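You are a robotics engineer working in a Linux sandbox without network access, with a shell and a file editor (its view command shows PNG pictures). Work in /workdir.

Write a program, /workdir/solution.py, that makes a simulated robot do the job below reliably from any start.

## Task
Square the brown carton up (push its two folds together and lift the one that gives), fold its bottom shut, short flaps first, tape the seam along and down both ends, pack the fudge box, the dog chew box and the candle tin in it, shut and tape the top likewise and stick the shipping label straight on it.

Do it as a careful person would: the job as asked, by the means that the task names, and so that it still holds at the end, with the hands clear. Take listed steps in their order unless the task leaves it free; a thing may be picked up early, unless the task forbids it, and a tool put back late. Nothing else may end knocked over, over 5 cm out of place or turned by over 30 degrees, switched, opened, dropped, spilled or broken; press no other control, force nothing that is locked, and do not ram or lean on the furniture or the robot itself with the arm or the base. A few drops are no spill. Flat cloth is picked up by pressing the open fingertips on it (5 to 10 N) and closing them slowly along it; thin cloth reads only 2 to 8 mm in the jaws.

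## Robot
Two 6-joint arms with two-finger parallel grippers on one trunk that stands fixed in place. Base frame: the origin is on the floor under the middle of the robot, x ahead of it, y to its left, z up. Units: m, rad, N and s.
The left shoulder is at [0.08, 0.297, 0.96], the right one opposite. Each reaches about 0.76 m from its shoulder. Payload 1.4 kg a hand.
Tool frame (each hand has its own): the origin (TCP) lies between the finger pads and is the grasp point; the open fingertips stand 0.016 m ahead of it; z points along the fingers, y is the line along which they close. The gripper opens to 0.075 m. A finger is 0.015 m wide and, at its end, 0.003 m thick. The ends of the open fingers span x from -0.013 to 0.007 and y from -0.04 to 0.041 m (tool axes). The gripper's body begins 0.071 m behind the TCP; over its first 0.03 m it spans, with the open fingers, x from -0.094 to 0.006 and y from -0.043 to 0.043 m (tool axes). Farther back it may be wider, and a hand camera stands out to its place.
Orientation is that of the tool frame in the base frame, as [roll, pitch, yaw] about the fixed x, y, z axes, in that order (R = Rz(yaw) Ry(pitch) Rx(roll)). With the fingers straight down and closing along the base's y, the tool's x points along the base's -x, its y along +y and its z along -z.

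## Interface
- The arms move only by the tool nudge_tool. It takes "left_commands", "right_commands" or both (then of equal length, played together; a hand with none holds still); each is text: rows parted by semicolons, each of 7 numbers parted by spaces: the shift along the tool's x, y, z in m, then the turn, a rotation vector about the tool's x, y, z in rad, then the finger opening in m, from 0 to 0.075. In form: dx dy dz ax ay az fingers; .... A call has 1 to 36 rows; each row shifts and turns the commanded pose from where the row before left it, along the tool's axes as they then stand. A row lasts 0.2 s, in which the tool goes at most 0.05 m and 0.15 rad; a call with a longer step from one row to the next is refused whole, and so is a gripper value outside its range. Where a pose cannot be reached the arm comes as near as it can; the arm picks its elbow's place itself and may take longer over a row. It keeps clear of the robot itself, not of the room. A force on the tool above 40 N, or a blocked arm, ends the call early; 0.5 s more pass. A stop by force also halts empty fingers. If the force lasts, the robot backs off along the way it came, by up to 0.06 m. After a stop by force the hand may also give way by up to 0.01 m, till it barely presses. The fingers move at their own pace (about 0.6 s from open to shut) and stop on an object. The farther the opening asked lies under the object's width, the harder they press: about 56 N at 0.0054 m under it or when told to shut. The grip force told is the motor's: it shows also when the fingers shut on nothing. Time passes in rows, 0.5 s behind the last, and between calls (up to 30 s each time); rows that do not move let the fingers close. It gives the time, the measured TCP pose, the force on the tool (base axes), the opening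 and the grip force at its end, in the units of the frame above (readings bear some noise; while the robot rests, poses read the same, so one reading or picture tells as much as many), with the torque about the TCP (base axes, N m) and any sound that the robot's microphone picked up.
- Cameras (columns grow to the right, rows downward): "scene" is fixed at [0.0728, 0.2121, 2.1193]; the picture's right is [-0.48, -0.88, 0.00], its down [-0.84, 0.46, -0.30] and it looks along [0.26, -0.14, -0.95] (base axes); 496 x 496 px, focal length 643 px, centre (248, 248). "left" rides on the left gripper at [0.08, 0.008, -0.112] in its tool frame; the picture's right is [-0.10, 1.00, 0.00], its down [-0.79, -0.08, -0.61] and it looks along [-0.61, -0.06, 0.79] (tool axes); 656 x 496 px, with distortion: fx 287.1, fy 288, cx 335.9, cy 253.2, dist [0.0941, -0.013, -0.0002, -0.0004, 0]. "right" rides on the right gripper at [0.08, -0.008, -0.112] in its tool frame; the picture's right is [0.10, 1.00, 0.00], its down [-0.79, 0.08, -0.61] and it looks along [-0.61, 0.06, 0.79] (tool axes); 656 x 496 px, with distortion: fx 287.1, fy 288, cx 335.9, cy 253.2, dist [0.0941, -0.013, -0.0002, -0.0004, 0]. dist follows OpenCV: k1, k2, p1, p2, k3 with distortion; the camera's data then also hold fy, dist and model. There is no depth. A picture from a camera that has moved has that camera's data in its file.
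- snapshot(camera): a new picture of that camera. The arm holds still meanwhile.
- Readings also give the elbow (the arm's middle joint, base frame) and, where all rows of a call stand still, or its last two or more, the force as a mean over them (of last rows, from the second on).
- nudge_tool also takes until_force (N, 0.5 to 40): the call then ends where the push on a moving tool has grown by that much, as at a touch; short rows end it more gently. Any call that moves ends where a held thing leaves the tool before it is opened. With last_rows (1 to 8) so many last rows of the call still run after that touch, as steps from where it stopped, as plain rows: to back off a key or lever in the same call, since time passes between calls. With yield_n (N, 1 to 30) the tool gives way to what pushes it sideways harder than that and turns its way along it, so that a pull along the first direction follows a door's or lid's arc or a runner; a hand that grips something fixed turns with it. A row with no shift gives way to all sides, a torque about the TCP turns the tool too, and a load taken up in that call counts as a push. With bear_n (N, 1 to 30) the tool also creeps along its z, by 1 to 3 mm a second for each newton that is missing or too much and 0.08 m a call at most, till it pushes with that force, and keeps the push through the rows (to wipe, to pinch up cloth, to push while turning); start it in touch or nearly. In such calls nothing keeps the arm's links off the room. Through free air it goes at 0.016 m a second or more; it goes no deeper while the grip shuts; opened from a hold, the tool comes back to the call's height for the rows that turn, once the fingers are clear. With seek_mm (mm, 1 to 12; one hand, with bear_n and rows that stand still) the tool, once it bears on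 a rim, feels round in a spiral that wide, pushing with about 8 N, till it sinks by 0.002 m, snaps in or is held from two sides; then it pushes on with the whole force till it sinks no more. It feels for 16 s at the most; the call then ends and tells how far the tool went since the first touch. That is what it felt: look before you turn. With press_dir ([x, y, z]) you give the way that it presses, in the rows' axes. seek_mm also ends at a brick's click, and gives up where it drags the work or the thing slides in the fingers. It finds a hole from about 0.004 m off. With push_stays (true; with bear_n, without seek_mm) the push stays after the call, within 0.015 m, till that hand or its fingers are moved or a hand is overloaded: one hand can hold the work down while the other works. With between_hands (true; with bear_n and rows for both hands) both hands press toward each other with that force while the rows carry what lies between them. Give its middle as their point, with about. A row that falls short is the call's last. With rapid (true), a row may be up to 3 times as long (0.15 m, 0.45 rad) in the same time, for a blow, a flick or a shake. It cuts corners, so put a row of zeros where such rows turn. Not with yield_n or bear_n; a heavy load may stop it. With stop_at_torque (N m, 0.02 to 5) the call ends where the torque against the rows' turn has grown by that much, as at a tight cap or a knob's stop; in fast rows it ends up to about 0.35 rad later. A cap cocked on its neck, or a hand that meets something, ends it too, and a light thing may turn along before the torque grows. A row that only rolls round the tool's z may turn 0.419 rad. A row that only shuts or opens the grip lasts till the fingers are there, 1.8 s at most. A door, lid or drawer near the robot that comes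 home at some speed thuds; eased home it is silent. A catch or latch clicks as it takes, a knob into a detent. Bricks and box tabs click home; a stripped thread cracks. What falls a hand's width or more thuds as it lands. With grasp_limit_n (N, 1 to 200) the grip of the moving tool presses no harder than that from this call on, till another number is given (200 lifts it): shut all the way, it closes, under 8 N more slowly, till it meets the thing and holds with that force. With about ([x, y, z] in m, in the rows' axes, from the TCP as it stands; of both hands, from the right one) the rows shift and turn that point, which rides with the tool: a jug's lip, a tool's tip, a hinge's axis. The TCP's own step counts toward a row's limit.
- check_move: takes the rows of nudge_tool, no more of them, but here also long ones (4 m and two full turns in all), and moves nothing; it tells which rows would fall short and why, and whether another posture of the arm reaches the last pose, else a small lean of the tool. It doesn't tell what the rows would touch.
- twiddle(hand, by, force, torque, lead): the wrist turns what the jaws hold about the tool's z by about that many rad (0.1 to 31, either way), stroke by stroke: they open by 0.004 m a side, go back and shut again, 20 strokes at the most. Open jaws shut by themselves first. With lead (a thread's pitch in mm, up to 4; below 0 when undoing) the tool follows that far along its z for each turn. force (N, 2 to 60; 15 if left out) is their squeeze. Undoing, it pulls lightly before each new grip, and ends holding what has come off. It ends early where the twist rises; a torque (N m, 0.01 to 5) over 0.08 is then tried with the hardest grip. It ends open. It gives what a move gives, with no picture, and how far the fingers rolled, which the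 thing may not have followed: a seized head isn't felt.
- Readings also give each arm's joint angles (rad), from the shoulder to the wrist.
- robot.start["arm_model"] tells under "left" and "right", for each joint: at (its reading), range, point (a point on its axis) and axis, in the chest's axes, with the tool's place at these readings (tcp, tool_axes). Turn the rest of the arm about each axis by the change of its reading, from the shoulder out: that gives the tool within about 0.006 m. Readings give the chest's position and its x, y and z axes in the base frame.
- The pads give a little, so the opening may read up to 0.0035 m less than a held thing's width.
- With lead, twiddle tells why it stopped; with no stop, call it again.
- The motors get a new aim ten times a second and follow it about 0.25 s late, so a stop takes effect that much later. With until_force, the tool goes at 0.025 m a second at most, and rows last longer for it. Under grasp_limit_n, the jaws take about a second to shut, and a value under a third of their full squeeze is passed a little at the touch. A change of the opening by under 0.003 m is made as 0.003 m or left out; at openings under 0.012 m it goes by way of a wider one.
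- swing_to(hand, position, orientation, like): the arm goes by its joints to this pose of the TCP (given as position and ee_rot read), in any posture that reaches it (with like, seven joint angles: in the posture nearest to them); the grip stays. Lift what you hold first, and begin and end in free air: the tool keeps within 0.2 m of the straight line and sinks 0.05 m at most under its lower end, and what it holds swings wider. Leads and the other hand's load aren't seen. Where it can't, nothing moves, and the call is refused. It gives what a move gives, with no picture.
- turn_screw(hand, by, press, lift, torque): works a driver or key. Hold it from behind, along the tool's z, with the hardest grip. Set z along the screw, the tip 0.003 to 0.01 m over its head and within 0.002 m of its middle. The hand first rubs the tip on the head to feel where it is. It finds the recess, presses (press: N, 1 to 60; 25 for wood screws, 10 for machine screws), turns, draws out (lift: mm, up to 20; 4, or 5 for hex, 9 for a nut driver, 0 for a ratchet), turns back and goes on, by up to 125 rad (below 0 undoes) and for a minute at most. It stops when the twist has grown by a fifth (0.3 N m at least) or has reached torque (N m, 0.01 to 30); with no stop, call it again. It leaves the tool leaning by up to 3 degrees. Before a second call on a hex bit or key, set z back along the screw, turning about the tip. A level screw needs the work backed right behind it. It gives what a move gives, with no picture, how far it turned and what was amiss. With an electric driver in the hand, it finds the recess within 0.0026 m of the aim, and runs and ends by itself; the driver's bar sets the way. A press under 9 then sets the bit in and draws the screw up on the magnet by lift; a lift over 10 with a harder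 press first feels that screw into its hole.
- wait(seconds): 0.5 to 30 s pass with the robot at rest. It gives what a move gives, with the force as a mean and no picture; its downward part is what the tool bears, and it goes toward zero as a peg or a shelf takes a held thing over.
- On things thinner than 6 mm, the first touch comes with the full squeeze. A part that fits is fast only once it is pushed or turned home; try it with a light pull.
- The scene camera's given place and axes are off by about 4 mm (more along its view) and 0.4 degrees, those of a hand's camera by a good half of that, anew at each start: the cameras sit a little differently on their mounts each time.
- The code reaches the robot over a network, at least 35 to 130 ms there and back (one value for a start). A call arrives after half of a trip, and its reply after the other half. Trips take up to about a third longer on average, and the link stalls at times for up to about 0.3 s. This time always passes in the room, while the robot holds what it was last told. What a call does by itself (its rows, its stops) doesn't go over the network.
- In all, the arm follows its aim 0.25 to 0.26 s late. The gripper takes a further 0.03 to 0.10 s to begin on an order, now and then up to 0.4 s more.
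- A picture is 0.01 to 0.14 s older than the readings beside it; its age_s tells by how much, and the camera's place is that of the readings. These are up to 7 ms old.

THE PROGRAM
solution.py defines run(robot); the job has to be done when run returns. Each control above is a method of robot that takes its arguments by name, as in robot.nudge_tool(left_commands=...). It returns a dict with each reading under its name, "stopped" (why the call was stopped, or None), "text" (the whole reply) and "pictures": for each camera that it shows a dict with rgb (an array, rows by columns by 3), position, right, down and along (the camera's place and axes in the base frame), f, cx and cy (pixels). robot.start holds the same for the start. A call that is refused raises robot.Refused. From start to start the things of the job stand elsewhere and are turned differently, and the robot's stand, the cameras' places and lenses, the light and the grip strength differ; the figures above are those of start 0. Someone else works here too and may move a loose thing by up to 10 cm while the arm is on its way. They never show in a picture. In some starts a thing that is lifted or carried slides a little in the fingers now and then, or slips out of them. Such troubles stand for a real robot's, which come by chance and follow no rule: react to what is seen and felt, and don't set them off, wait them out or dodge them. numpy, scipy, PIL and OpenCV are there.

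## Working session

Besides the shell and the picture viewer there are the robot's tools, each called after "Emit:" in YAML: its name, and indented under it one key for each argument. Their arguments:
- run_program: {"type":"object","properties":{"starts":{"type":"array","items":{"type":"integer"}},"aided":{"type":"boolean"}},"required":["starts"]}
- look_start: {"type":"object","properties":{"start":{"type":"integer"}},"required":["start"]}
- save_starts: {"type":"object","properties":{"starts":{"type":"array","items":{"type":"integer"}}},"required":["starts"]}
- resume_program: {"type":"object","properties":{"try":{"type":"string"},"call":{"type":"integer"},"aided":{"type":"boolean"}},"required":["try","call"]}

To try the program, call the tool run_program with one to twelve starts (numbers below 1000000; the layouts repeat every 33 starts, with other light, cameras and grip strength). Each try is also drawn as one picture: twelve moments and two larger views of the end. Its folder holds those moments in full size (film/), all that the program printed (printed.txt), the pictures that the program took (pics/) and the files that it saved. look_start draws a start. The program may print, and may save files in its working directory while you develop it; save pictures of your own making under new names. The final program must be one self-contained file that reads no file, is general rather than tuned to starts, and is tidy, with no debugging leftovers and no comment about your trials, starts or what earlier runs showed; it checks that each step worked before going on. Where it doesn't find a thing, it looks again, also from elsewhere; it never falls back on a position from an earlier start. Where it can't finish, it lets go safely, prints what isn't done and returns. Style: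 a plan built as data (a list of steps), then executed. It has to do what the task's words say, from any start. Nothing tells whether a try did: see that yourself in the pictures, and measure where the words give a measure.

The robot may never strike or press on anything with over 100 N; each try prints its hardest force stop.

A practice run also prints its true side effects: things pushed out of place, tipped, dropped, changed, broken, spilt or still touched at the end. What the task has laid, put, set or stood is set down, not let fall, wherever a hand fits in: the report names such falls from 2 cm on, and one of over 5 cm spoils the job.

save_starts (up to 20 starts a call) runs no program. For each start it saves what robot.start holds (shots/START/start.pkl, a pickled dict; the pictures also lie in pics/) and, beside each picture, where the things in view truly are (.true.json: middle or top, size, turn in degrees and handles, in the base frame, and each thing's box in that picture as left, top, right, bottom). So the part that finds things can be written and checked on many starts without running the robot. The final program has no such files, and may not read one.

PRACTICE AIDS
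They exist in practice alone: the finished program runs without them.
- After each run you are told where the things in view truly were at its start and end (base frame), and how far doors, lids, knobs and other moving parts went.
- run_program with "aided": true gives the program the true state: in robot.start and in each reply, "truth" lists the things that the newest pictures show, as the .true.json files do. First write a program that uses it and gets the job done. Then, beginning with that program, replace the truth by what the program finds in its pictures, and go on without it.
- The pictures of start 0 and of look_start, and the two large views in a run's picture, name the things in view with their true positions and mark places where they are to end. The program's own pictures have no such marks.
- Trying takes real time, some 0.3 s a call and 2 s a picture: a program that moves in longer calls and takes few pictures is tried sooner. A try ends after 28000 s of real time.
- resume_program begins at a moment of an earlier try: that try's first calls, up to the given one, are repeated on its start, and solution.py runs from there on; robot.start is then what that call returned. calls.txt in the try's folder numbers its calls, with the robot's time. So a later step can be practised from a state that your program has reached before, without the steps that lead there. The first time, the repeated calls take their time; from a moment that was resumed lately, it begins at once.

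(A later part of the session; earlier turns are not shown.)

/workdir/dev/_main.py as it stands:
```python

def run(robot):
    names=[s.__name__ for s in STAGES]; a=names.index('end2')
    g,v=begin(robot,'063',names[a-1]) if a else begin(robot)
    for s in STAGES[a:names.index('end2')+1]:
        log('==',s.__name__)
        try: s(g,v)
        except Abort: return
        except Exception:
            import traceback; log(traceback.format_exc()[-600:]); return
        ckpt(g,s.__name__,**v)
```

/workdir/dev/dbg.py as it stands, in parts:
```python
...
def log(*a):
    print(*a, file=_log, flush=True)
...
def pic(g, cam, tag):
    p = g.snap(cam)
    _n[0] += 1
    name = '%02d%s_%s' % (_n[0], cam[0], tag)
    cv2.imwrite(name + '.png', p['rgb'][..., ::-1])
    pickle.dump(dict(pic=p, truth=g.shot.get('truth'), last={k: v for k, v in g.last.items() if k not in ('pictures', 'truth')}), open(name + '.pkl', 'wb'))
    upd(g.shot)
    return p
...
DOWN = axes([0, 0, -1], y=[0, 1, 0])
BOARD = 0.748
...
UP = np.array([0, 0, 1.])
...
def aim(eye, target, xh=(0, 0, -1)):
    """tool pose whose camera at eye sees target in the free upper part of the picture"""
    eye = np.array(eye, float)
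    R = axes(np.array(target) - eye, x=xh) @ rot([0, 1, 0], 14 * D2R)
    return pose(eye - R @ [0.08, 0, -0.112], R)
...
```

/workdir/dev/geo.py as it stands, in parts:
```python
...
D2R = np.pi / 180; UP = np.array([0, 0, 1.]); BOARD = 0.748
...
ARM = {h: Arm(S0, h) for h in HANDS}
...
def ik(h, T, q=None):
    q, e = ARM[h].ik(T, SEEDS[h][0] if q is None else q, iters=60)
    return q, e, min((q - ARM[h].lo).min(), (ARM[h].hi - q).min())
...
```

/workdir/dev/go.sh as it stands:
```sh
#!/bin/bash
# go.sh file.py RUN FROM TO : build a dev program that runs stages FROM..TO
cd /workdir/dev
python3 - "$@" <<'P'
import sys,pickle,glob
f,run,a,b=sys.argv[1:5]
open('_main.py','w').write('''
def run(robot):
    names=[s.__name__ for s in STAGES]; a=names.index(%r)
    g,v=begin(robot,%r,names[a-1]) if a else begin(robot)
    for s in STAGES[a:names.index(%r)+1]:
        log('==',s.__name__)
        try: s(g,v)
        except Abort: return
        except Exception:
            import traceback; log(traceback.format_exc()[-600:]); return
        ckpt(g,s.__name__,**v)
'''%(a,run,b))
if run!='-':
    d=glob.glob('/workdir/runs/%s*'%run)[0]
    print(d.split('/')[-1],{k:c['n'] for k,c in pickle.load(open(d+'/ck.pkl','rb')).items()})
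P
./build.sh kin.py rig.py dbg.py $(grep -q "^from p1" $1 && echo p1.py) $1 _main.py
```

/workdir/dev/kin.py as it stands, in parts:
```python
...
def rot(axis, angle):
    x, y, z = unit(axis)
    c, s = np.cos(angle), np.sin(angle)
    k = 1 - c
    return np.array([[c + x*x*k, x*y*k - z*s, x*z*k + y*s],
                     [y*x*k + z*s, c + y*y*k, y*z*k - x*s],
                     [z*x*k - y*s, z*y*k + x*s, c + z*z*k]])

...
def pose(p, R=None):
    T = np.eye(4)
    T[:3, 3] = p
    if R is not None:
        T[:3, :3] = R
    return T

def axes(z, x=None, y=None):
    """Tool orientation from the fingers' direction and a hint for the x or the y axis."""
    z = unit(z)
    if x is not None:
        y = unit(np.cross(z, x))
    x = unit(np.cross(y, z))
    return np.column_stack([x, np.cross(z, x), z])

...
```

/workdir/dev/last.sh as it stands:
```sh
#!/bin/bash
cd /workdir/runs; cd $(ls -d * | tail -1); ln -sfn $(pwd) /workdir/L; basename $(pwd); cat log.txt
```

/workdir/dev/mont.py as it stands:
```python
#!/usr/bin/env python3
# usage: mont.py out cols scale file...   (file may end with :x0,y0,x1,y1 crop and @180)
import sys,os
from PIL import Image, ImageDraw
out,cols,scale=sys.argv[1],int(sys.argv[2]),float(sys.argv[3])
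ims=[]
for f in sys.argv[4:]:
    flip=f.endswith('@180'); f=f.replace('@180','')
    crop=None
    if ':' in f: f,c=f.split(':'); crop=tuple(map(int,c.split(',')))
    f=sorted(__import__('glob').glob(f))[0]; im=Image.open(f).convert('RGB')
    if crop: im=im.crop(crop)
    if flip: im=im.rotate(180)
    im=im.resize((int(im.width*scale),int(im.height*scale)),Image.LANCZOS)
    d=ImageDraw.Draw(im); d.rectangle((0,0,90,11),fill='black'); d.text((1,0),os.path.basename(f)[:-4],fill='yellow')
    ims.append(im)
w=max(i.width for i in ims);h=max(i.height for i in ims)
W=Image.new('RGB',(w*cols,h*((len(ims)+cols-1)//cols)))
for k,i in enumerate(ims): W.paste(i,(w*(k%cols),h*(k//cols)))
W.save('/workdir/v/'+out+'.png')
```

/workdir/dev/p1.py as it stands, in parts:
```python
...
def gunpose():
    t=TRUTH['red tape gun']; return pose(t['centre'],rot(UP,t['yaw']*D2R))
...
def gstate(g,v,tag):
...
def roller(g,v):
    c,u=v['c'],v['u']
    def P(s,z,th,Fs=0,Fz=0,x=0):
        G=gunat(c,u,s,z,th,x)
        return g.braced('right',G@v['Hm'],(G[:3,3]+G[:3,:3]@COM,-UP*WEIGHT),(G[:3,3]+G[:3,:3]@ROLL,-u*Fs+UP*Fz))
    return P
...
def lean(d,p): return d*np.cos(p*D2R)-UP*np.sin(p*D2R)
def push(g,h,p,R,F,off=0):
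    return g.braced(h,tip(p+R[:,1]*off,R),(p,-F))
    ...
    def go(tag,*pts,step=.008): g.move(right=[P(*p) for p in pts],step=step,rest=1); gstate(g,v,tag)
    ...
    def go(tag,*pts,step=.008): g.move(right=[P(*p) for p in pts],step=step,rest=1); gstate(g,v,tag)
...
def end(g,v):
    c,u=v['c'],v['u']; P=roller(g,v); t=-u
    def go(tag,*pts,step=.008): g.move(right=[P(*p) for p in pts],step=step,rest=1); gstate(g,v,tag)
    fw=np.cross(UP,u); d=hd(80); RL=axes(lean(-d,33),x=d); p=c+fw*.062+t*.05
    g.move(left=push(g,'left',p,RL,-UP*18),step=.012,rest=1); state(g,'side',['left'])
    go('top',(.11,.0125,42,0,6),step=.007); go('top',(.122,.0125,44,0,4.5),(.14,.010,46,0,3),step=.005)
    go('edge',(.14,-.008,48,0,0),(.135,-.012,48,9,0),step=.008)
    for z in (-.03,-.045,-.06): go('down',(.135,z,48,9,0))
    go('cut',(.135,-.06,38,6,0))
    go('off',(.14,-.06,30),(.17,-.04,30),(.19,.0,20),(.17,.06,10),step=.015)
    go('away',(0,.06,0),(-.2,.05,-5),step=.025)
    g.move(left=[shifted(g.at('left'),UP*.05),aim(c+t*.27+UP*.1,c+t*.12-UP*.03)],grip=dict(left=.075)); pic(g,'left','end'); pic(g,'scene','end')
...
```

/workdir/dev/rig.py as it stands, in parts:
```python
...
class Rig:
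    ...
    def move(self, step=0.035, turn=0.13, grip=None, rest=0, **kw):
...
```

View /workdir/v/a.png

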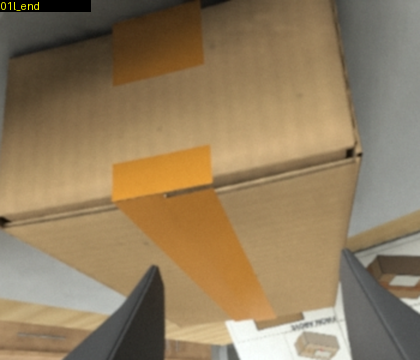

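```bash
cd /workdir; ls runs/*/*gun*.png runs/*/*r_*.png runs/*/*l_*.png 2>/dev/null | head -80 | tr '\n' ' '
```

```text
runs/005_start11/02l_low.png runs/005_start11/03r_low.png runs/005_start11/05l_in.png runs/005_start11/06r_in.png runs/005_start11/08r_a16.png runs/005_start11/10r_a50.png runs/005_start11/12r_a90.png runs/005_start11/14r_a110.png runs/006_start11/02l_in.png runs/006_start11/03r_in.png runs/007_start11/01l_in.png runs/007_start11/02r_in.png runs/008_start11/01r_in.png runs/009_start11/01r_in.png runs/011_start11/04l_back.png runs/013_start11/01r_look.png runs/013_start11/02r_down.png runs/013_start11/03l_up.png runs/013_start11/05r_up.png runs/014_start11/01l_over.png runs/014_start11/03l_laid.png runs/014_start11/05l_lift.png runs/014_start11/07l_tilt.png runs/015_start11/02l_lift.png runs/015_start11/04l_lift.png runs/047_start11/06r_top.png runs/050_start11/03l_out.png runs/050_start11/05l_cut.png runs/054_start11/07l_end.png runs/055_start11/03l_end.png runs/060_start11/01l_hover.png runs/060_start11/02l_hover.png runs/060_start11/04l_down.png runs/060_start11/05l_hover.png runs/060_start11/07l_down.png runs/060_start11/08r_hover.png runs/060_start11/10r_down.png runs/060_start11/11r_packed.png runs/061_start11/02l_pressed.png runs/062_start11/02l_pressed.png runs/062_start11/04l_near.png runs/063_start11/06l_end.png runs/064_start11/01l_end.png runs/065_start11/01l_end.png runs/066_start11/01l_end.png runs/067_start11/01l_end.png runs/068_start11/01l_end.png runs/069_start11/01l_end.png runs/070_start11/01l_end.png 
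```

```bash
cd /workdir; rm -f v/a.png; python3 dev/mont.py a 2 1.0 runs/013*/01r_look.png runs/013*/03l_up.png runs/014*/03l_laid.png runs/014*/07l_tilt.png
```

```text
(no output)
```

View /workdir/v/a.png

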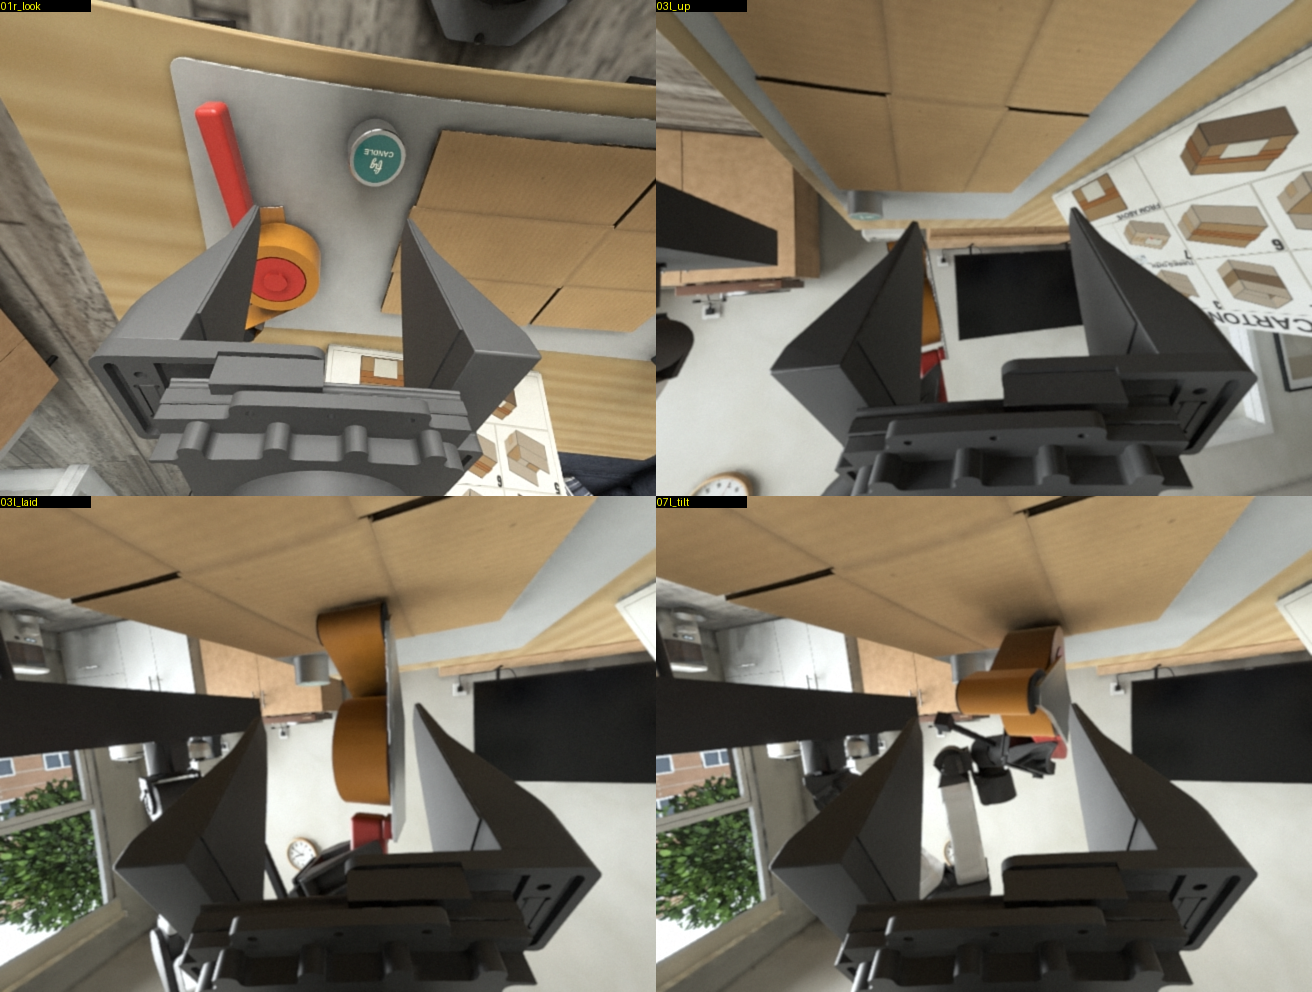

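```bash
cd /workdir/dev
cat > e15.py <<'P'
from p1 import *
def close(g,v):
    g.move(right=pose([.36,-.44,.97],DOWN),grip=dict(right=.075)); pic(g,'right','look')
    G=gunpose(); n=G[:3,3]+G[:3,:3]@[.12,-.025,0]; log(G)
    g.move(right=aim(n+[-.02,0,.21],n,(-1,0,0)),rest=1); pic(g,'right','a')
    g.move(right=aim(n+[-.06,0,.17],n,(-1,0,0)),rest=1); pic(g,'right','b')
STAGES=[close]
P
./go.sh e15.py - close close; cat build.sh
```

```text
built
#!/bin/bash
# usage: build.sh a.py b.py ...  -> ../solution.py
cd /workdir/dev
cat "$@" | grep -v '^from [a-z_0-9]* import \*' > ../solution.py
python3 -m py_compile ../solution.py && echo built
```

Emit:
run_program:
  starts: [11]
  aided: true

```text
start 11: the program ran to its end; ended at 7 s after 6 calls; force stops 0; side effects: none; picture: runs/071_start11/film.png
truly, at the start (base frame, m): brown carton middle [0.425, -0.005, 0.75], turned -90.0 degrees; fudge box middle [0.31, 0.24, 0.766], turned -86.0 degrees; brown carton inside top [0.38, -0.005, 0.836], turned -90.0 degrees; dog chew box middle [0.418, 0.236, 0.768], turned -146.0 degrees; candle tin middle [0.315, -0.355, 0.768], turned -90.0 degrees; shipping label middle [0.545, 0.26, 0.823], turned -90.0 degrees; brown carton left bottom flap middle [0.335, 0.03, 0.757], turned to 0.0 degrees (shut 90.0, open 0.0); brown carton back bottom flap middle [0.331, -0.175, 0.76], turned to 0.0 degrees (shut 90.0, open 0.0); brown carton front bottom flap middle [0.331, -0.005, 0.75], turned to 0.0 degrees (shut 90.0, open 0.0); brown carton left wall middle [0.425, 0.03, 0.757], turned to 2.0 degrees (shut 90.0, open 0.0); label feeder middle [0.571, 0.26, 0.785], turned -90.0 degrees; brown carton right bottom flap middle [0.335, -0.21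, 0.753], turned to -0.0 degrees (shut 90.0, open 0.0); brown carton back wall middle [0.425, -0.175, 0.76], turned to 178.0 degrees (shut 90.0, open 0.0); brown carton left top flap middle [0.515, 0.03, 0.757], turned to 0.0 degrees (shut 90.0, open 0.0); grey packing board middle [0.45, -0.09, 0.744], turned -90.0 degrees; brown carton right wall middle [0.425, -0.21, 0.753], turned to 2.0 degrees (shut 90.0, open 0.0)
truly, at the end (base frame, m): brown carton middle [0.425, -0.005, 0.75], turned -90.0 degrees; fudge box middle [0.31, 0.24, 0.766], turned -86.0 degrees; brown carton inside top [0.38, -0.005, 0.836], turned -90.0 degrees; dog chew box middle [0.418, 0.236, 0.768], turned -146.0 degrees; candle tin middle [0.315, -0.355, 0.768], turned -90.0 degrees; shipping label middle [0.545, 0.26, 0.823], turned -90.0 degrees; red tape gun middle [0.439, -0.466, 0.777], turned 10.0 degrees; brown carton left bottom flap middle [0.335, 0.03, 0.757], turned to 0.0 degrees (shut 90.0, open 0.0); brown carton right top flap middle [0.515, -0.21, 0.753], turned to -0.0 degrees (shut 90.0, open 0.0); brown carton left wall middle [0.425, 0.03, 0.757], turned to 2.0 degrees (shut 90.0, open 0.0); label feeder middle [0.571, 0.26, 0.785], turned -90.0 degrees; brown carton front bottom flap middle [0.331, -0.005, 0.75], turned to 0.0 degrees (shut 90.0, open 0.0); brown carton back top flap middle [0.519, -0.175, 0.76], turned to 0.0 degrees (shut 90.0, open 0.0); brown carton right wall middle [0.425, -0.21, 0.753], turned to 2.0 degrees (shut 90.0, open 0.0); brown carton left top flap middle [0.515, 0.03, 0.757], turned to 0.0 degrees (shut 90.0, open 0.0); brown carton back wall middle [0.425, -0.175, 0.76], turned to 178.0 degrees (shut 90.0, open 0.0)
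truly, parts that move: brown carton left bottom flap turns from 90 (shut) to 0 (open) degrees: 0 at the start, 0 to 0 on the way, 0 at the end; brown carton back bottom flap turns from 90 (shut) to 0 (open) degrees: 0 at the start, 0 to 0 on the way, 0 at the end; brown carton front bottom flap turns from 90 (shut) to 0 (open) degrees: 0 at the start, 0 to 0 on the way, 0 at the end; brown carton left wall turns from 90 (shut) to 0 (open) degrees: 2 at the start, 2 to 2 on the way, 2 at the end; brown carton right bottom flap turns from 90 (shut) to 0 (open) degrees: -0 at the start, -0 to -0 on the way, -0 at the end; brown carton back wall turns from 90 (shut) to 0 (open) degrees: 178 at the start, 178 to 178 on the way, 178 at the end; brown carton left top flap turns from 90 (shut) to 0 (open) degrees: 0 at the start, 0 to 0 on the way, 0 at the end; brown carton right wall turns from 90 (shut) to 0 (open) degrees: 2 at the start, 2 to 2 on the way, 2 at the end
```

```bash
cd /workdir/dev; ./last.sh | cut -c1-130 | grep -v extra; cd ..; rm -f v/a.png; python3 dev/mont.py a 2 1.0 L/02r_a.png L/03r_b.png
```

```text
071_start11
== close
[[ 0.9848 -0.1736  0.      0.439 ]
 [ 0.1736  0.9848  0.     -0.466 ]
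 [ 0.      0.      1.      0.777 ]
 [ 0.      0.      0.      1.    ]]
  lean right 604,-470,864 18mm 27deg
  lean right 592,-470,843 0mm 13deg
CKPT close call 6
```

View /workdir/v/a.png

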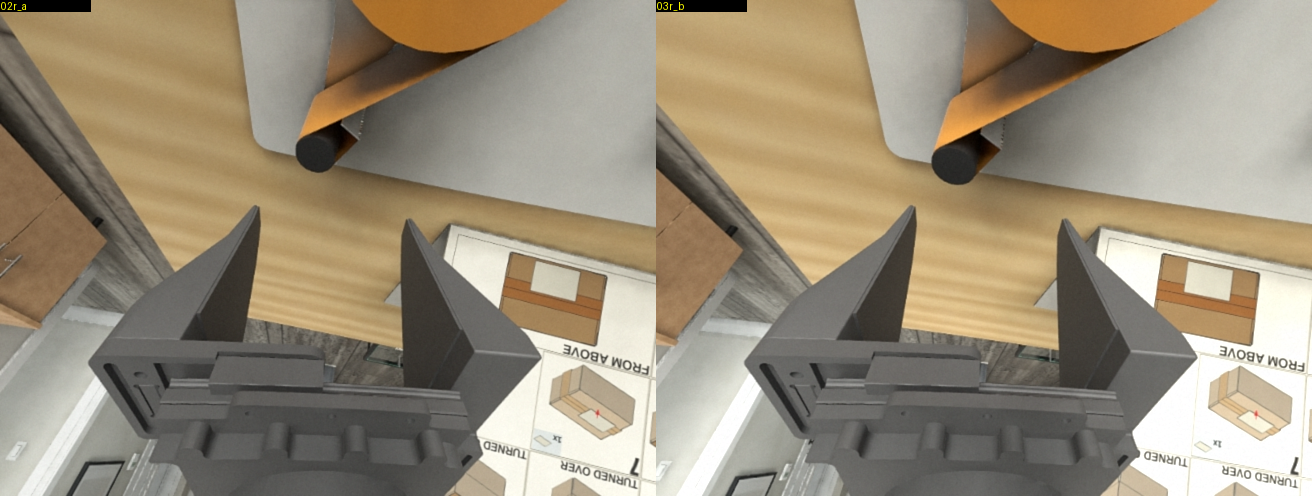

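```bash
cd /workdir; cat > dev/t15.py <<'P'
import pickle,cv2,numpy as np,glob
d=pickle.load(open('/workdir/runs/071_start11/03r_b.pkl','rb')); p=d['pic']
print({k:v for k,v in p.items() if k!='rgb'})
def proj(p,P):
    Q=(P-np.array(p['position']))@np.array([p['right'],p['down'],p['along']]).T
    x=Q[...,0]/Q[...,2]; y=Q[...,1]/Q[...,2]; k=p.get('dist',[0]*5); r=x*x+y*y; s=1+k[0]*r+k[1]*r*r
    return np.stack([p['f']*x*s+p['cx'],p.get('fy',p['f'])*y*s+p['cy']],-1).astype(np.float32)
a=np.radians(10); R=np.array([[np.cos(a),-np.sin(a),0],[np.sin(a),np.cos(a),0],[0,0,1]])
gx,gy=np.meshgrid(np.arange(.06,.2,.0002),np.arange(.03,-.1,-.0002))
P=np.stack([gx,gy,gx*0+.028],-1)@R.T+[.439,-.466,.777]
m=proj(p,P); im=cv2.remap(p['rgb'][...,::-1],m[...,0],m[...,1],cv2.INTER_CUBIC)
cv2.imwrite('/workdir/v/a.png',im)
P
rm -f v/a.png; python3 dev/t15.py
```

```text
{'position': array([ 0.4807, -0.4707,  0.9269]), 'right': array([-0.0995,  0.9891, -0.1085]), 'down': array([0.554 , 0.1457, 0.8196]), 'along': array([ 0.8265,  0.0215, -0.5624]), 'f': 287.1, 'cx': 335.9, 'cy': 253.2, 'fy': 288.0, 'dist': array([ 0.0941, -0.013 , -0.0002, -0.0004,  0.    ]), 'model': 'radial', 'age_s': 0.122}
```

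View /workdir/v/a.png

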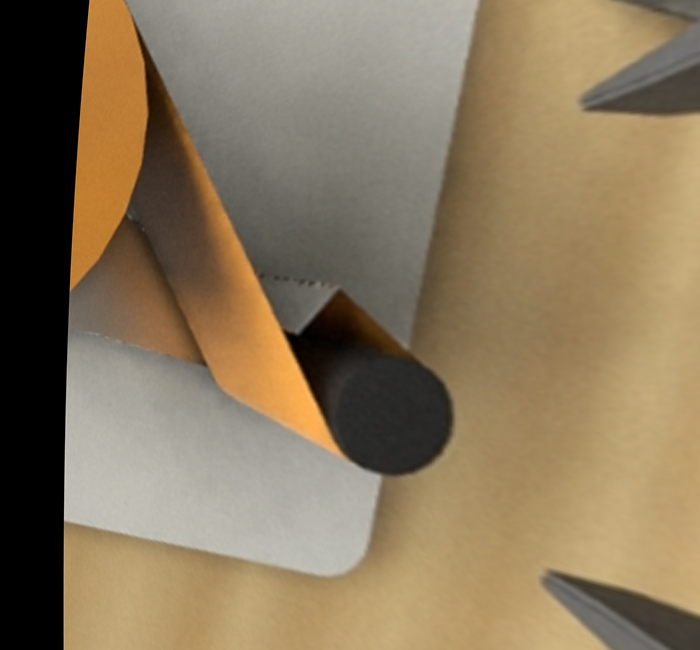

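```bash
cd /workdir/dev; cat > t16.py <<'P'
from geo import *
ck=pickle.load(open('/workdir/runs/063_start11/ck.pkl','rb'))['tape2']; v=ck['v']; Hm=v['Hm']; print(v['c'],v['u']); print(Hm)
ROLL=np.array([.14,-.048,0])
def hd(b): return np.array([np.cos(b*D2R),np.sin(b*D2R),0])
def gunat(c,u,s,z,th,x=0):
    t=-u; fw=np.cross(UP,u); a=th*D2R
    R=np.column_stack([-UP*np.cos(a)-t*np.sin(a),-t*np.cos(a)+UP*np.sin(a),-fw])
    return pose(c+t*s+UP*z+fw*x-R@ROLL,R)
for top in (.1065,.189):
  for cx,cy,b in ((.434,-.10,147),(.46,-.12,147),(.46,-.14,152),(.48,-.14,147),(.48,-.17,147),(.48,-.17,155),(.5,-.2,155)):
    c=np.array([cx,cy,BOARD+top]); u=-hd(b); out=[]
    q=None
    for s,z,th in [(-.135,-.055,-20),(-.135,0,-15),(0,.0125,10),(.1,.0125,40)]+[(.135,-.055,t) for t in (48,55,60,65,70)]:
        q,e,m=ik('right',gunat(c,u,s,z,th)@Hm,q); k=np.argmin(np.minimum(q-ARM['right'].lo,ARM['right'].hi-q))
        out.append('%4.0f/%d'%(np.degrees(m) if e<5e-4 else -e*1000,k))
    print(top,cx,cy,b,' '.join(out))
P
python3 t16.py
```

```text
[ 0.438 -0.094  0.855] [ 0.799 -0.602  0.   ]
[[ 0.978 -0.037  0.207 -0.056]
 [-0.035 -0.999 -0.014 -0.02 ]
 [ 0.207  0.006 -0.978 -0.008]
 [ 0.     0.     0.     1.   ]]
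0.1065 0.434 -0.1 147   22/4   24/4   49/2   28/2   20/2   21/2   15/3    9/3    3/3
0.1065 0.46 -0.12 147   20/4   22/4   46/4   27/2   16/2   16/2   12/3    5/3   -3/3
0.1065 0.46 -0.14 152   16/4   17/4   36/4   21/2    6/2    5/2    5/2   -5/3  -16/3
0.1065 0.48 -0.14 147   19/4   20/4   42/4   26/2   13/2   13/2   10/3    1/3   -8/3
0.1065 0.48 -0.17 147   16/4   18/4   37/4   22/2    7/2    6/2    6/3   -4/3  -15/3
0.1065 0.48 -0.17 155  -33/4  -30/4   27/4   19/2   -3/2  -15/2  -21/2  -22/2  -28/2
0.1065 0.5 -0.2 155  -64/4  -59/4   23/4   20/2   -9/2  -26/2  -37/2  -43/2  -46/2
0.189 0.434 -0.1 147   22/4   24/4   50/4   44/2   30/2   29/2   28/2   27/2   27/2
0.189 0.46 -0.12 147   20/4   18/2   46/4   43/2   27/2   25/2   24/2   23/2   22/2
0.189 0.46 -0.14 152  -17/4  -24/4   36/4   39/2   20/2   16/2   13/2   11/2   10/2
0.189 0.48 -0.14 147  -11/4  -19/4   42/4   43/2   25/2   22/2   20/2   19/2   18/2
0.189 0.48 -0.17 147  -20/4  -27/4   37/4   40/2   21/2   17/2   15/2   13/2   11/2
0.189 0.48 -0.17 155  -58/4  -64/4   27/4   38/2   15/2   10/2    6/2    3/2    0/2
0.189 0.5 -0.2 155  -88/4  -91/4   23/4   38/2   14/2    8/2    4/2   -1/2  -14/2
```

```bash
cd /workdir/dev; python3 - <<'P'
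s=open('p1.py').read()
a=s.index("    fw=np.cross(UP,u); d=hd(80); RL=axes(lean(-d,33),x=d); p=c+fw*.062+t*.05\n    g.move(left=push(g,'left',p,RL,-UP*18)"); b=s.index("    go('off',(.14,-.06,30)")
s=s[:a]+"""    go('top',(.11,.0125,46,0,6),step=.007); go('top',(.122,.0125,52,0,4.5),(.14,.010,56,0,3),step=.005)
    go('edge',(.14,-.008,62,0,0),(.135,-.012,62,5.5,0),step=.008)
    for z in (-.03,-.045,-.06): go('down',(.135,z,62,5.5,0))
    go('cut',(.135,-.06,38,5,0))
"""+s[b:]
open('p1.py','w').write(s)
P
./go.sh p1.py 063 end2 end2
```

```text
063_start11 {'long2': 183, 'turn2': 188, 'gun2': 195, 'hold2': 199, 'wall2': 207, 'tape2': 211, 'end2': 222}
built
```

Emit:
resume_program:
  try: "063_start11"
  call: 211
  aided: true

```text
start 11: the program ran to its end; ended at 510 s after 12 calls; force stops 0; side effects: parcel gun is still touched; picture: runs/072_start11/film.png
truly, at the start (base frame, m): brown carton middle [0.425, -0.005, 0.75], turned -90.0 degrees; fudge box middle [0.31, 0.24, 0.766], turned -86.0 degrees; brown carton inside top [0.38, -0.005, 0.836], turned -90.0 degrees; dog chew box middle [0.418, 0.236, 0.768], turned -146.0 degrees; candle tin middle [0.315, -0.355, 0.768], turned -90.0 degrees; shipping label middle [0.545, 0.26, 0.823], turned -90.0 degrees; brown carton left bottom flap middle [0.335, 0.03, 0.757], turned to 0.0 degrees (shut 90.0, open 0.0); brown carton back bottom flap middle [0.331, -0.175, 0.76], turned to 0.0 degrees (shut 90.0, open 0.0); brown carton front bottom flap middle [0.331, -0.005, 0.75], turned to 0.0 degrees (shut 90.0, open 0.0); brown carton left wall middle [0.425, 0.03, 0.757], turned to 2.0 degrees (shut 90.0, open 0.0); label feeder middle [0.571, 0.26, 0.785], turned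 -90.0 degrees; brown carton right bottom flap middle [0.335, -0.21, 0.753], turned to -0.0 degrees (shut 90.0, open 0.0); brown carton back wall middle [0.425, -0.175, 0.76], turned to 178.0 degrees (shut 90.0, open 0.0); brown carton left top flap middle [0.515, 0.03, 0.757], turned to 0.0 degrees (shut 90.0, open 0.0); grey packing board middle [0.45, -0.09, 0.744], turned -90.0 degrees; brown carton right wall middle [0.425, -0.21, 0.753], turned to 2.0 degrees (shut 90.0, open 0.0)
truly, at the end (base frame, m): brown carton middle [0.482, -0.029, 0.8], turned -33.0 degrees; shipping label middle [0.545, 0.26, 0.823], turned -90.0 degrees; red tape gun middle [0.641, -0.245, 1.045], turned 140.0 degrees; brown carton left top flap middle [0.368, -0.058, 0.847], turned to 89.9 degrees (shut 90.0, open 0.0); brown carton left wall middle [0.332, -0.035, 0.8], turned to 89.9 degrees (shut 90.0, open 0.0); brown carton front top flap middle [0.458, -0.065, 0.852], turned to 88.3 degrees (shut 90.0, open 0.0); brown carton back top flap middle [0.41, -0.138, 0.851], turned to 90.1 degrees (shut 90.0, open 0.0); brown carton back wall middle [0.386, -0.174, 0.8], turned to 90.0 degrees (shut 90.0, open 0.0); grey packing board middle [0.45, -0.091, 0.744], turned -90.0 degrees; brown carton right top flap middle [0.5, -0.145, 0.847], turned to 89.9 degrees (shut 90.0, open 0.0); brown carton right wall middle [0.536, -0.168, 0.8], turned to 90.0 degrees (shut 90.0, open 0.0); carton leaflet middle [0.789, -0.159, 0.873], turned -94.0 degrees; label feeder middle [0.571, 0.26, 0.785], turned -90.0 degrees
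truly, parts that move: brown carton left bottom flap turns from 90 (shut) to 0 (open) degrees: 0 at the start, 0 to 0 on the way, 0 at the end; brown carton back bottom flap turns from 90 (shut) to 0 (open) degrees: 0 at the start, 0 to 0 on the way, 0 at the end; brown carton front bottom flap turns from 90 (shut) to 0 (open) degrees: 0 at the start, 0 to 90 on the way, 90 at the end; brown carton left wall turns from 90 (shut) to 0 (open) degrees: 2 at the start, 2 to 90 on the way, 89.9 at the end; brown carton right bottom flap turns from 90 (shut) to 0 (open) degrees: -0 at the start, -0 to -0 on the way, -0 at the end; brown carton back wall turns from 90 (shut) to 0 (open) degrees: 178 at the start, 90 to 178 on the way, 90 at the end; brown carton left top flap turns from 90 (shut) to 0 (open) degrees: 0 at the start, 0 to 90 on the way, 89.9 at the end; brown carton right wall turns from 90 (shut) to 0 (open) degrees: 2 at the start, 2 to 90 on the way, 90 at the end
```

```bash
cd /workdir/dev; ./last.sh | cut -c1-130 | grep -v extra; cd ..; rm -f v/a.png; python3 dev/mont.py a 1 1.2 L/01l_end.png:130,0,480,300
```

```text
072_start11
resumed 483.6 483.6 0,0,0,0,0,0
== end2
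top (s103 z14 x-1 th47) (s106 z13 x0 th47) F(-1.1 5.9 0.8) t486 heard=rip C[481,-28,800 y-33 t90] G[297,11,999 y-37 t89] L[545,260
top (s147 z-8 x-4 th54) (s150 z-11 x0 th54) F(-0.3 -0.7 -0.1) t489 C[481,-29,800 y-33 t90] G[249,48,964 y-37 t87]
edge (s130 z-6 x-2 th63) (s138 z-10 x2 th63) F(5.7 1.0 -0.7) t492 G[246,51,951 y-36 t89]
down (s130 z-24 x0 th63) (s137 z-27 x4 th63) F(5.6 1.3 -0.3) t493 G[247,51,934 y-36 t90]
down (s130 z-38 x0 th63) (s138 z-42 x5 th63) F(5.3 1.0 -0.1) t494 G[247,52,919 y-36 t89]
down (s130 z-53 x-1 th63) (s137 z-57 x3 th63) F(5.5 1.1 -0.2) t495 G[247,51,904 y-36 t90]
cut (s128 z-56 x1 th40) (s136 z-58 x4 th40) F(2.5 -1.2 2.7) t499 heard=snap C[482,-29,800 y-33 t90] G[288,21,934 y-36 t89]
off (s167 z51 x-7 th10) (s174 z50 x-8 th10) F(-0.1 -0.9 -0.6) t503 G[314,-7,1051 y-46 t88]
away (s-195 z53 x1 th-5) (s-188 z56 x2 th-7) F(0.2 0.1 -0.4) t507 G[641,-245,1044 y141 t90]
CKPT end2 call 223
```

View /workdir/v/a.png

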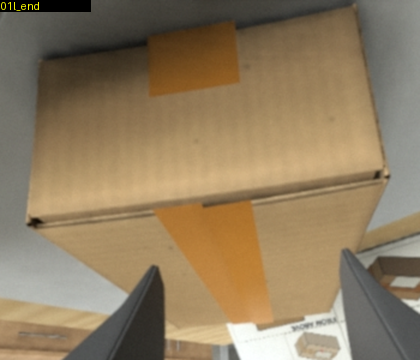

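```bash
cd /workdir/dev; python3 - <<'P'
s=open('p1.py').read()
s=s.replace("""        G=gunat(c,u,s,z,th,x)
        return g.braced""","""        G=gunat(c,u,s,z,th,x); r=G[:3,3]+G[:3,:3]@ROLL; Q=rot(UP,v.get('dyaw',0)*D2R); G=pose(r+Q@(G[:3,3]-r),Q@G[:3,:3])
        return g.braced""")
a=s.index("    go('top',(.11,.0125,46,0,6)"); b=s.index("    go('off',(.14,-.06,30)")
s=s[:a]+"""    v['dyaw']=3.5
    go('top',(.11,.0125,44,0,6),step=.007); go('top',(.122,.0125,48,0,4.5),(.14,.010,52,0,3),step=.005)
    go('edge',(.14,-.008,54,0,0),(.135,-.012,54,5.5,0),step=.008)
    for z in (-.03,-.045,-.06): go('down',(.135,z,54,5.5,0))
    go('cut',(.135,-.06,38,5,0))
"""+s[b:]
open('p1.py','w').write(s)
P
./go.sh p1.py 063 end2 end2
```

```text
063_start11 {'long2': 183, 'turn2': 188, 'gun2': 195, 'hold2': 199, 'wall2': 207, 'tape2': 211, 'end2': 222}
built
```

Emit:
resume_program:
  try: "063_start11"
  call: 211
  aided: true

```text
start 11: the program ran to its end; ended at 509 s after 12 calls; force stops 0; side effects: parcel gun is still touched; picture: runs/073_start11/film.png
truly, at the start (base frame, m): brown carton middle [0.425, -0.005, 0.75], turned -90.0 degrees; fudge box middle [0.31, 0.24, 0.766], turned -86.0 degrees; brown carton inside top [0.38, -0.005, 0.836], turned -90.0 degrees; dog chew box middle [0.418, 0.236, 0.768], turned -146.0 degrees; candle tin middle [0.315, -0.355, 0.768], turned -90.0 degrees; shipping label middle [0.545, 0.26, 0.823], turned -90.0 degrees; brown carton left bottom flap middle [0.335, 0.03, 0.757], turned to 0.0 degrees (shut 90.0, open 0.0); brown carton back bottom flap middle [0.331, -0.175, 0.76], turned to 0.0 degrees (shut 90.0, open 0.0); brown carton front bottom flap middle [0.331, -0.005, 0.75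], turned to 0.0 degrees (shut 90.0, open 0.0); brown carton left wall middle [0.425, 0.03, 0.757], turned to 2.0 degrees (shut 90.0, open 0.0); label feeder middle [0.571, 0.26, 0.785], turned -90.0 degrees; brown carton right bottom flap middle [0.335, -0.21, 0.753], turned to -0.0 degrees (shut 90.0, open 0.0); brown carton back wall middle [0.425, -0.175, 0.76], turned to 178.0 degrees (shut 90.0, open 0.0); brown carton left top flap middle [0.515, 0.03, 0.757], turned to 0.0 degrees (shut 90.0, open 0.0); grey packing board middle [0.45, -0.09, 0.744], turned -90.0 degrees; brown carton right wall middle [0.425, -0.21, 0.753], turned to 2.0 degrees (shut 90.0, open 0.0)
truly, at the end (base frame, m): brown carton middle [0.482, -0.029, 0.8], turned -33.0 degrees; shipping label middle [0.545, 0.26, 0.823], turned -90.0 degrees; red tape gun middle [0.643, -0.242, 1.044], turned 143.0 degrees; brown carton left top flap middle [0.368, -0.059, 0.847], turned to 89.9 degrees (shut 90.0, open 0.0); brown carton left wall middle [0.332, -0.035, 0.8], turned to 89.9 degrees (shut 90.0, open 0.0); brown carton front top flap middle [0.458, -0.065, 0.852], turned to 88.3 degrees (shut 90.0, open 0.0); brown carton back top flap middle [0.41, -0.138, 0.851], turned to 90.1 degrees (shut 90.0, open 0.0); brown carton back wall middle [0.386, -0.174, 0.8], turned to 90.1 degrees (shut 90.0, open 0.0); grey packing board middle [0.45, -0.091, 0.744], turned -90.0 degrees; brown carton right top flap middle [0.5, -0.145, 0.847], turned to 89.9 degrees (shut 90.0, open 0.0); brown carton right wall middle [0.536, -0.168, 0.8], turned to 89.9 degrees (shut 90.0, open 0.0); carton leaflet middle [0.789, -0.159, 0.873], turned -94.0 degrees; label feeder middle [0.571, 0.26, 0.785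], turned -90.0 degrees
truly, parts that move: brown carton left bottom flap turns from 90 (shut) to 0 (open) degrees: 0 at the start, 0 to 0 on the way, 0 at the end; brown carton back bottom flap turns from 90 (shut) to 0 (open) degrees: 0 at the start, 0 to 0 on the way, 0 at the end; brown carton front bottom flap turns from 90 (shut) to 0 (open) degrees: 0 at the start, 0 to 90 on the way, 90 at the end; brown carton left wall turns from 90 (shut) to 0 (open) degrees: 2 at the start, 2 to 90 on the way, 89.9 at the end; brown carton right bottom flap turns from 90 (shut) to 0 (open) degrees: -0 at the start, -0 to -0 on the way, -0 at the end; brown carton back wall turns from 90 (shut) to 0 (open) degrees: 178 at the start, 90 to 178 on the way, 90.1 at the end; brown carton left top flap turns from 90 (shut) to 0 (open) degrees: 0 at the start, 0 to 90 on the way, 89.9 at the end; brown carton right wall turns from 90 (shut) to 0 (open) degrees: 2 at the start, 2 to 90 on the way, 89.9 at the end
```

```bash
cd /workdir/dev; ./last.sh | cut -c1-130 | grep -v extra; cd ..; rm -f v/a.png; python3 dev/mont.py a 1 1.2 L/01l_end.png:130,0,480,300
```

```text
073_start11
resumed 483.6 483.6 0,0,0,0,0,0
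== end2
top (s104 z14 x0 th45) (s107 z13 x0 th44) F(-0.7 6.0 0.4) t486 heard=rip C[481,-28,800 y-33 t90] G[298,5,1002 y-34 t90] L[545,260,
top (s145 z-8 x-6 th51) (s149 z-11 x-5 th51) F(-1.0 -1.0 0.9) t489 C[481,-29,800 y-33 t90] G[252,37,969 y-34 t87]
edge (s127 z-6 x-3 th55) (s136 z-10 x2 th55) F(5.8 1.5 -1.2) t491 G[256,36,964 y-33 t89]
down (s128 z-23 x0 th55) (s136 z-26 x2 th55) F(5.6 1.6 -0.7) t492 G[257,36,948 y-33 t90]
down (s128 z-38 x0 th55) (s137 z-42 x2 th54) F(5.8 1.6 -0.9) t494 G[257,36,933 y-33 t90]
down (s128 z-54 x-2 th55) (s136 z-56 x2 th55) F(5.7 1.2 -1.0) t495 G[257,36,918 y-33 t90]
cut (s127 z-55 x0 th40) (s135 z-57 x1 th40) F(4.0 1.0 0.0) t497 heard=snap C[482,-29,800 y-33 t90] G[286,17,935 y-33 t89]
off (s169 z54 x-5 th10) (s178 z53 x-7 th9) F(-0.1 0.0 -1.3) t501 G[314,-4,1054 y-43 t88]
away (s-195 z52 x2 th-5) (s-186 z56 x3 th-7) F(0.1 0.1 0.1) t506 G[643,-241,1044 y143 t91]
CKPT end2 call 223
```

View /workdir/v/a.png

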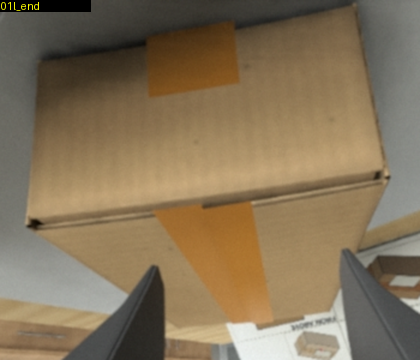

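```bash
cd /workdir/dev; cat > e16.py <<'P'
from p1 import *
def end3(g,v):
    c,u=v['c'],v['u']; P=roller(g,v); t=-u
    def go(tag,*pts,step=.008): g.move(right=[P(*p) for p in pts],step=step,rest=1); gstate(g,v,tag)
    v['dyaw']=3.5
    go('away',(.09,.03,42,0,0),(.17,.09,46,0,0),(.17,.0,54,0,0),(.146,-.06,54,0,0),step=.02)
    go('press',(.135,-.06,54,6,0),step=.007)
    for z in (-.04,-.02,-.005): go('up',(.135,z,54,6,0))
    go('away',(.16,-.005,54,0,0),(.17,.1,46,0,0),step=.02)
    v['dyaw']=10
    go('away',(.17,0,54,0,0),(.146,-.012,54,0,0),step=.02)
    go('press',(.137,-.012,54,6,0),step=.007)
    for z in (-.035,-.06): go('down',(.137,z,54,6,0))
STAGES[STAGES.index(end2)]=end3
P
./go.sh e16.py 063 end3 end3
```

```text
063_start11 {'long2': 183, 'turn2': 188, 'gun2': 195, 'hold2': 199, 'wall2': 207, 'tape2': 211, 'end2': 222}
built
```

Emit:
resume_program:
  try: "063_start11"
  call: 211
  aided: true

```text
start 11: the program ran to its end; ended at 505 s after 10 calls; force stops 0; side effects: parcel front top is still touched; parcel gun is still touched; picture: runs/074_start11/film.png
truly, at the start (base frame, m): brown carton middle [0.425, -0.005, 0.75], turned -90.0 degrees; fudge box middle [0.31, 0.24, 0.766], turned -86.0 degrees; brown carton inside top [0.38, -0.005, 0.836], turned -90.0 degrees; dog chew box middle [0.418, 0.236, 0.768], turned -146.0 degrees; candle tin middle [0.315, -0.355, 0.768], turned -90.0 degrees; shipping label middle [0.545, 0.26, 0.823], turned -90.0 degrees; brown carton left bottom flap middle [0.335, 0.03, 0.757], turned to 0.0 degrees (shut 90.0, open 0.0); brown carton back bottom flap middle [0.331, -0.175, 0.76], turned to 0.0 degrees (shut 90.0, open 0.0); brown carton front bottom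 flap middle [0.331, -0.005, 0.75], turned to 0.0 degrees (shut 90.0, open 0.0); brown carton left wall middle [0.425, 0.03, 0.757], turned to 2.0 degrees (shut 90.0, open 0.0); label feeder middle [0.571, 0.26, 0.785], turned -90.0 degrees; brown carton right bottom flap middle [0.335, -0.21, 0.753], turned to -0.0 degrees (shut 90.0, open 0.0); brown carton back wall middle [0.425, -0.175, 0.76], turned to 178.0 degrees (shut 90.0, open 0.0); brown carton left top flap middle [0.515, 0.03, 0.757], turned to 0.0 degrees (shut 90.0, open 0.0); grey packing board middle [0.45, -0.09, 0.744], turned -90.0 degrees; brown carton right wall middle [0.425, -0.21, 0.753], turned to 2.0 degrees (shut 90.0, open 0.0)
truly, at the end (base frame, m): brown carton middle [0.488, -0.033, 0.8], turned -32.0 degrees; shipping label middle [0.545, 0.26, 0.823], turned -90.0 degrees; brown carton front top flap middle [0.465, -0.07, 0.852], turned to 88.3 degrees (shut 90.0, open 0.0); red tape gun middle [0.255, 0.022, 0.916], turned -28.0 degrees; brown carton left top flap middle [0.375, -0.065, 0.847], turned to 89.9 degrees (shut 90.0, open 0.0); brown carton front bottom flap middle [0.465, -0.07, 0.75], turned to 90.0 degrees (shut 90.0, open 0.0); brown carton left wall middle [0.338, -0.042, 0.8], turned to 89.9 degrees (shut 90.0, open 0.0); brown carton back top flap middle [0.418, -0.144, 0.851], turned to 90.2 degrees (shut 90.0, open 0.0); grey packing board middle [0.45, -0.091, 0.744], turned -90.0 degrees; brown carton right top flap middle [0.508, -0.149, 0.847], turned to 89.9 degrees (shut 90.0, open 0.0); brown carton back wall middle [0.395, -0.181, 0.8], turned to 90.1 degrees (shut 90.0, open 0.0); brown carton right wall middle [0.545, -0.172, 0.8], turned to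 89.9 degrees (shut 90.0, open 0.0); label feeder middle [0.571, 0.26, 0.785], turned -90.0 degrees; carton leaflet middle [0.789, -0.159, 0.873], turned -94.0 degrees
truly, parts that move: brown carton left bottom flap turns from 90 (shut) to 0 (open) degrees: 0 at the start, 0 to 0 on the way, 0 at the end; brown carton back bottom flap turns from 90 (shut) to 0 (open) degrees: 0 at the start, 0 to 0 on the way, 0 at the end; brown carton front bottom flap turns from 90 (shut) to 0 (open) degrees: 0 at the start, 0 to 90 on the way, 90 at the end; brown carton left wall turns from 90 (shut) to 0 (open) degrees: 2 at the start, 2 to 90 on the way, 89.9 at the end; brown carton right bottom flap turns from 90 (shut) to 0 (open) degrees: -0 at the start, -0 to -0 on the way, -0 at the end; brown carton back wall turns from 90 (shut) to 0 (open) degrees: 178 at the start, 90 to 178 on the way, 90.1 at the end; brown carton left top flap turns from 90 (shut) to 0 (open) degrees: 0 at the start, 0 to 90 on the way, 89.9 at the end; brown carton right wall turns from 90 (shut) to 0 (open) degrees: 2 at the start, 2 to 90 on the way, 89.9 at the end
```

```bash
cd /workdir/dev; ./last.sh | cut -c1-130 | grep -v extra
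```

```text
074_start11
resumed 483.6 483.6 0,0,0,0,0,0
== end3
away (s146 z-61 x-2 th54) (s151 z-64 x1 th54) F(0.4 0.1 -1.0) t488 heard=snap C[481,-29,800 y-33 t90] G[245,44,911 y-33 t88] L[545
press (s120 z-56 x-8 th56) (s127 z-60 x-5 th56) F(5.0 0.7 -0.6) t490 heard=rip C[487,-33,800 y-32 t90] G[260,29,913 y-35 t89]
up (s119 z-40 x-9 th57) (s128 z-45 x-6 th56) F(3.7 -0.5 0.5) t492 heard=snap, rip G[259,29,928 y-35 t88]
up (s118 z-19 x-8 th57) (s127 z-23 x-4 th56) F(3.0 -1.0 1.5) t493 heard=rip G[260,30,949 y-35 t88]
up (s118 z-4 x-8 th57) (s127 z-8 x-4 th56) F(3.0 -1.1 1.3) t494 heard=rip G[260,30,964 y-35 t88]
away (s167 z95 x-2 th47) (s176 z91 x0 th47) F(-1.3 -1.2 1.5) t497 heard=snap G[239,49,1077 y-33 t88]
away (s147 z-15 x-2 th54) (s155 z-20 x-1 th53) F(0.1 -0.2 -0.7) t500 G[238,36,956 y-27 t88]
press (s118 z-5 x-11 th57) (s127 z-9 x-7 th57) F(5.3 1.3 -2.0) t502 heard=rip C[488,-33,800 y-32 t90] G[252,21,962 y-29 t88]
down (s119 z-27 x-8 th56) (s127 z-30 x-5 th56) F(5.3 1.5 -1.5) t503 heard=rip G[254,21,942 y-29 t89]
down (s119 z-53 x-6 th56) (s127 z-56 x-2 th56) F(4.4 0.7 -0.1) t505 heard=rip, snap, rip G[255,22,916 y-28 t89]
CKPT end3 call 221
```

```bash
cd /workdir/dev; sed -i "s/v\['dyaw'\]=3.5/v['dyaw']=8/; s/for z in (-.03,-.045,-.06): go('down',(.135,z,54,5.5,0))/for z in (-.025,-.04): go('down',(.135,z,54,5.5,0))/; s/go('cut',(.135,-.06,38,5,0))/go('cut',(.135,-.04,38,5,0))/" p1.py; ./go.sh p1.py 063 end2 end2
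```

```text
063_start11 {'long2': 183, 'turn2': 188, 'gun2': 195, 'hold2': 199, 'wall2': 207, 'tape2': 211, 'end2': 222}
built
```

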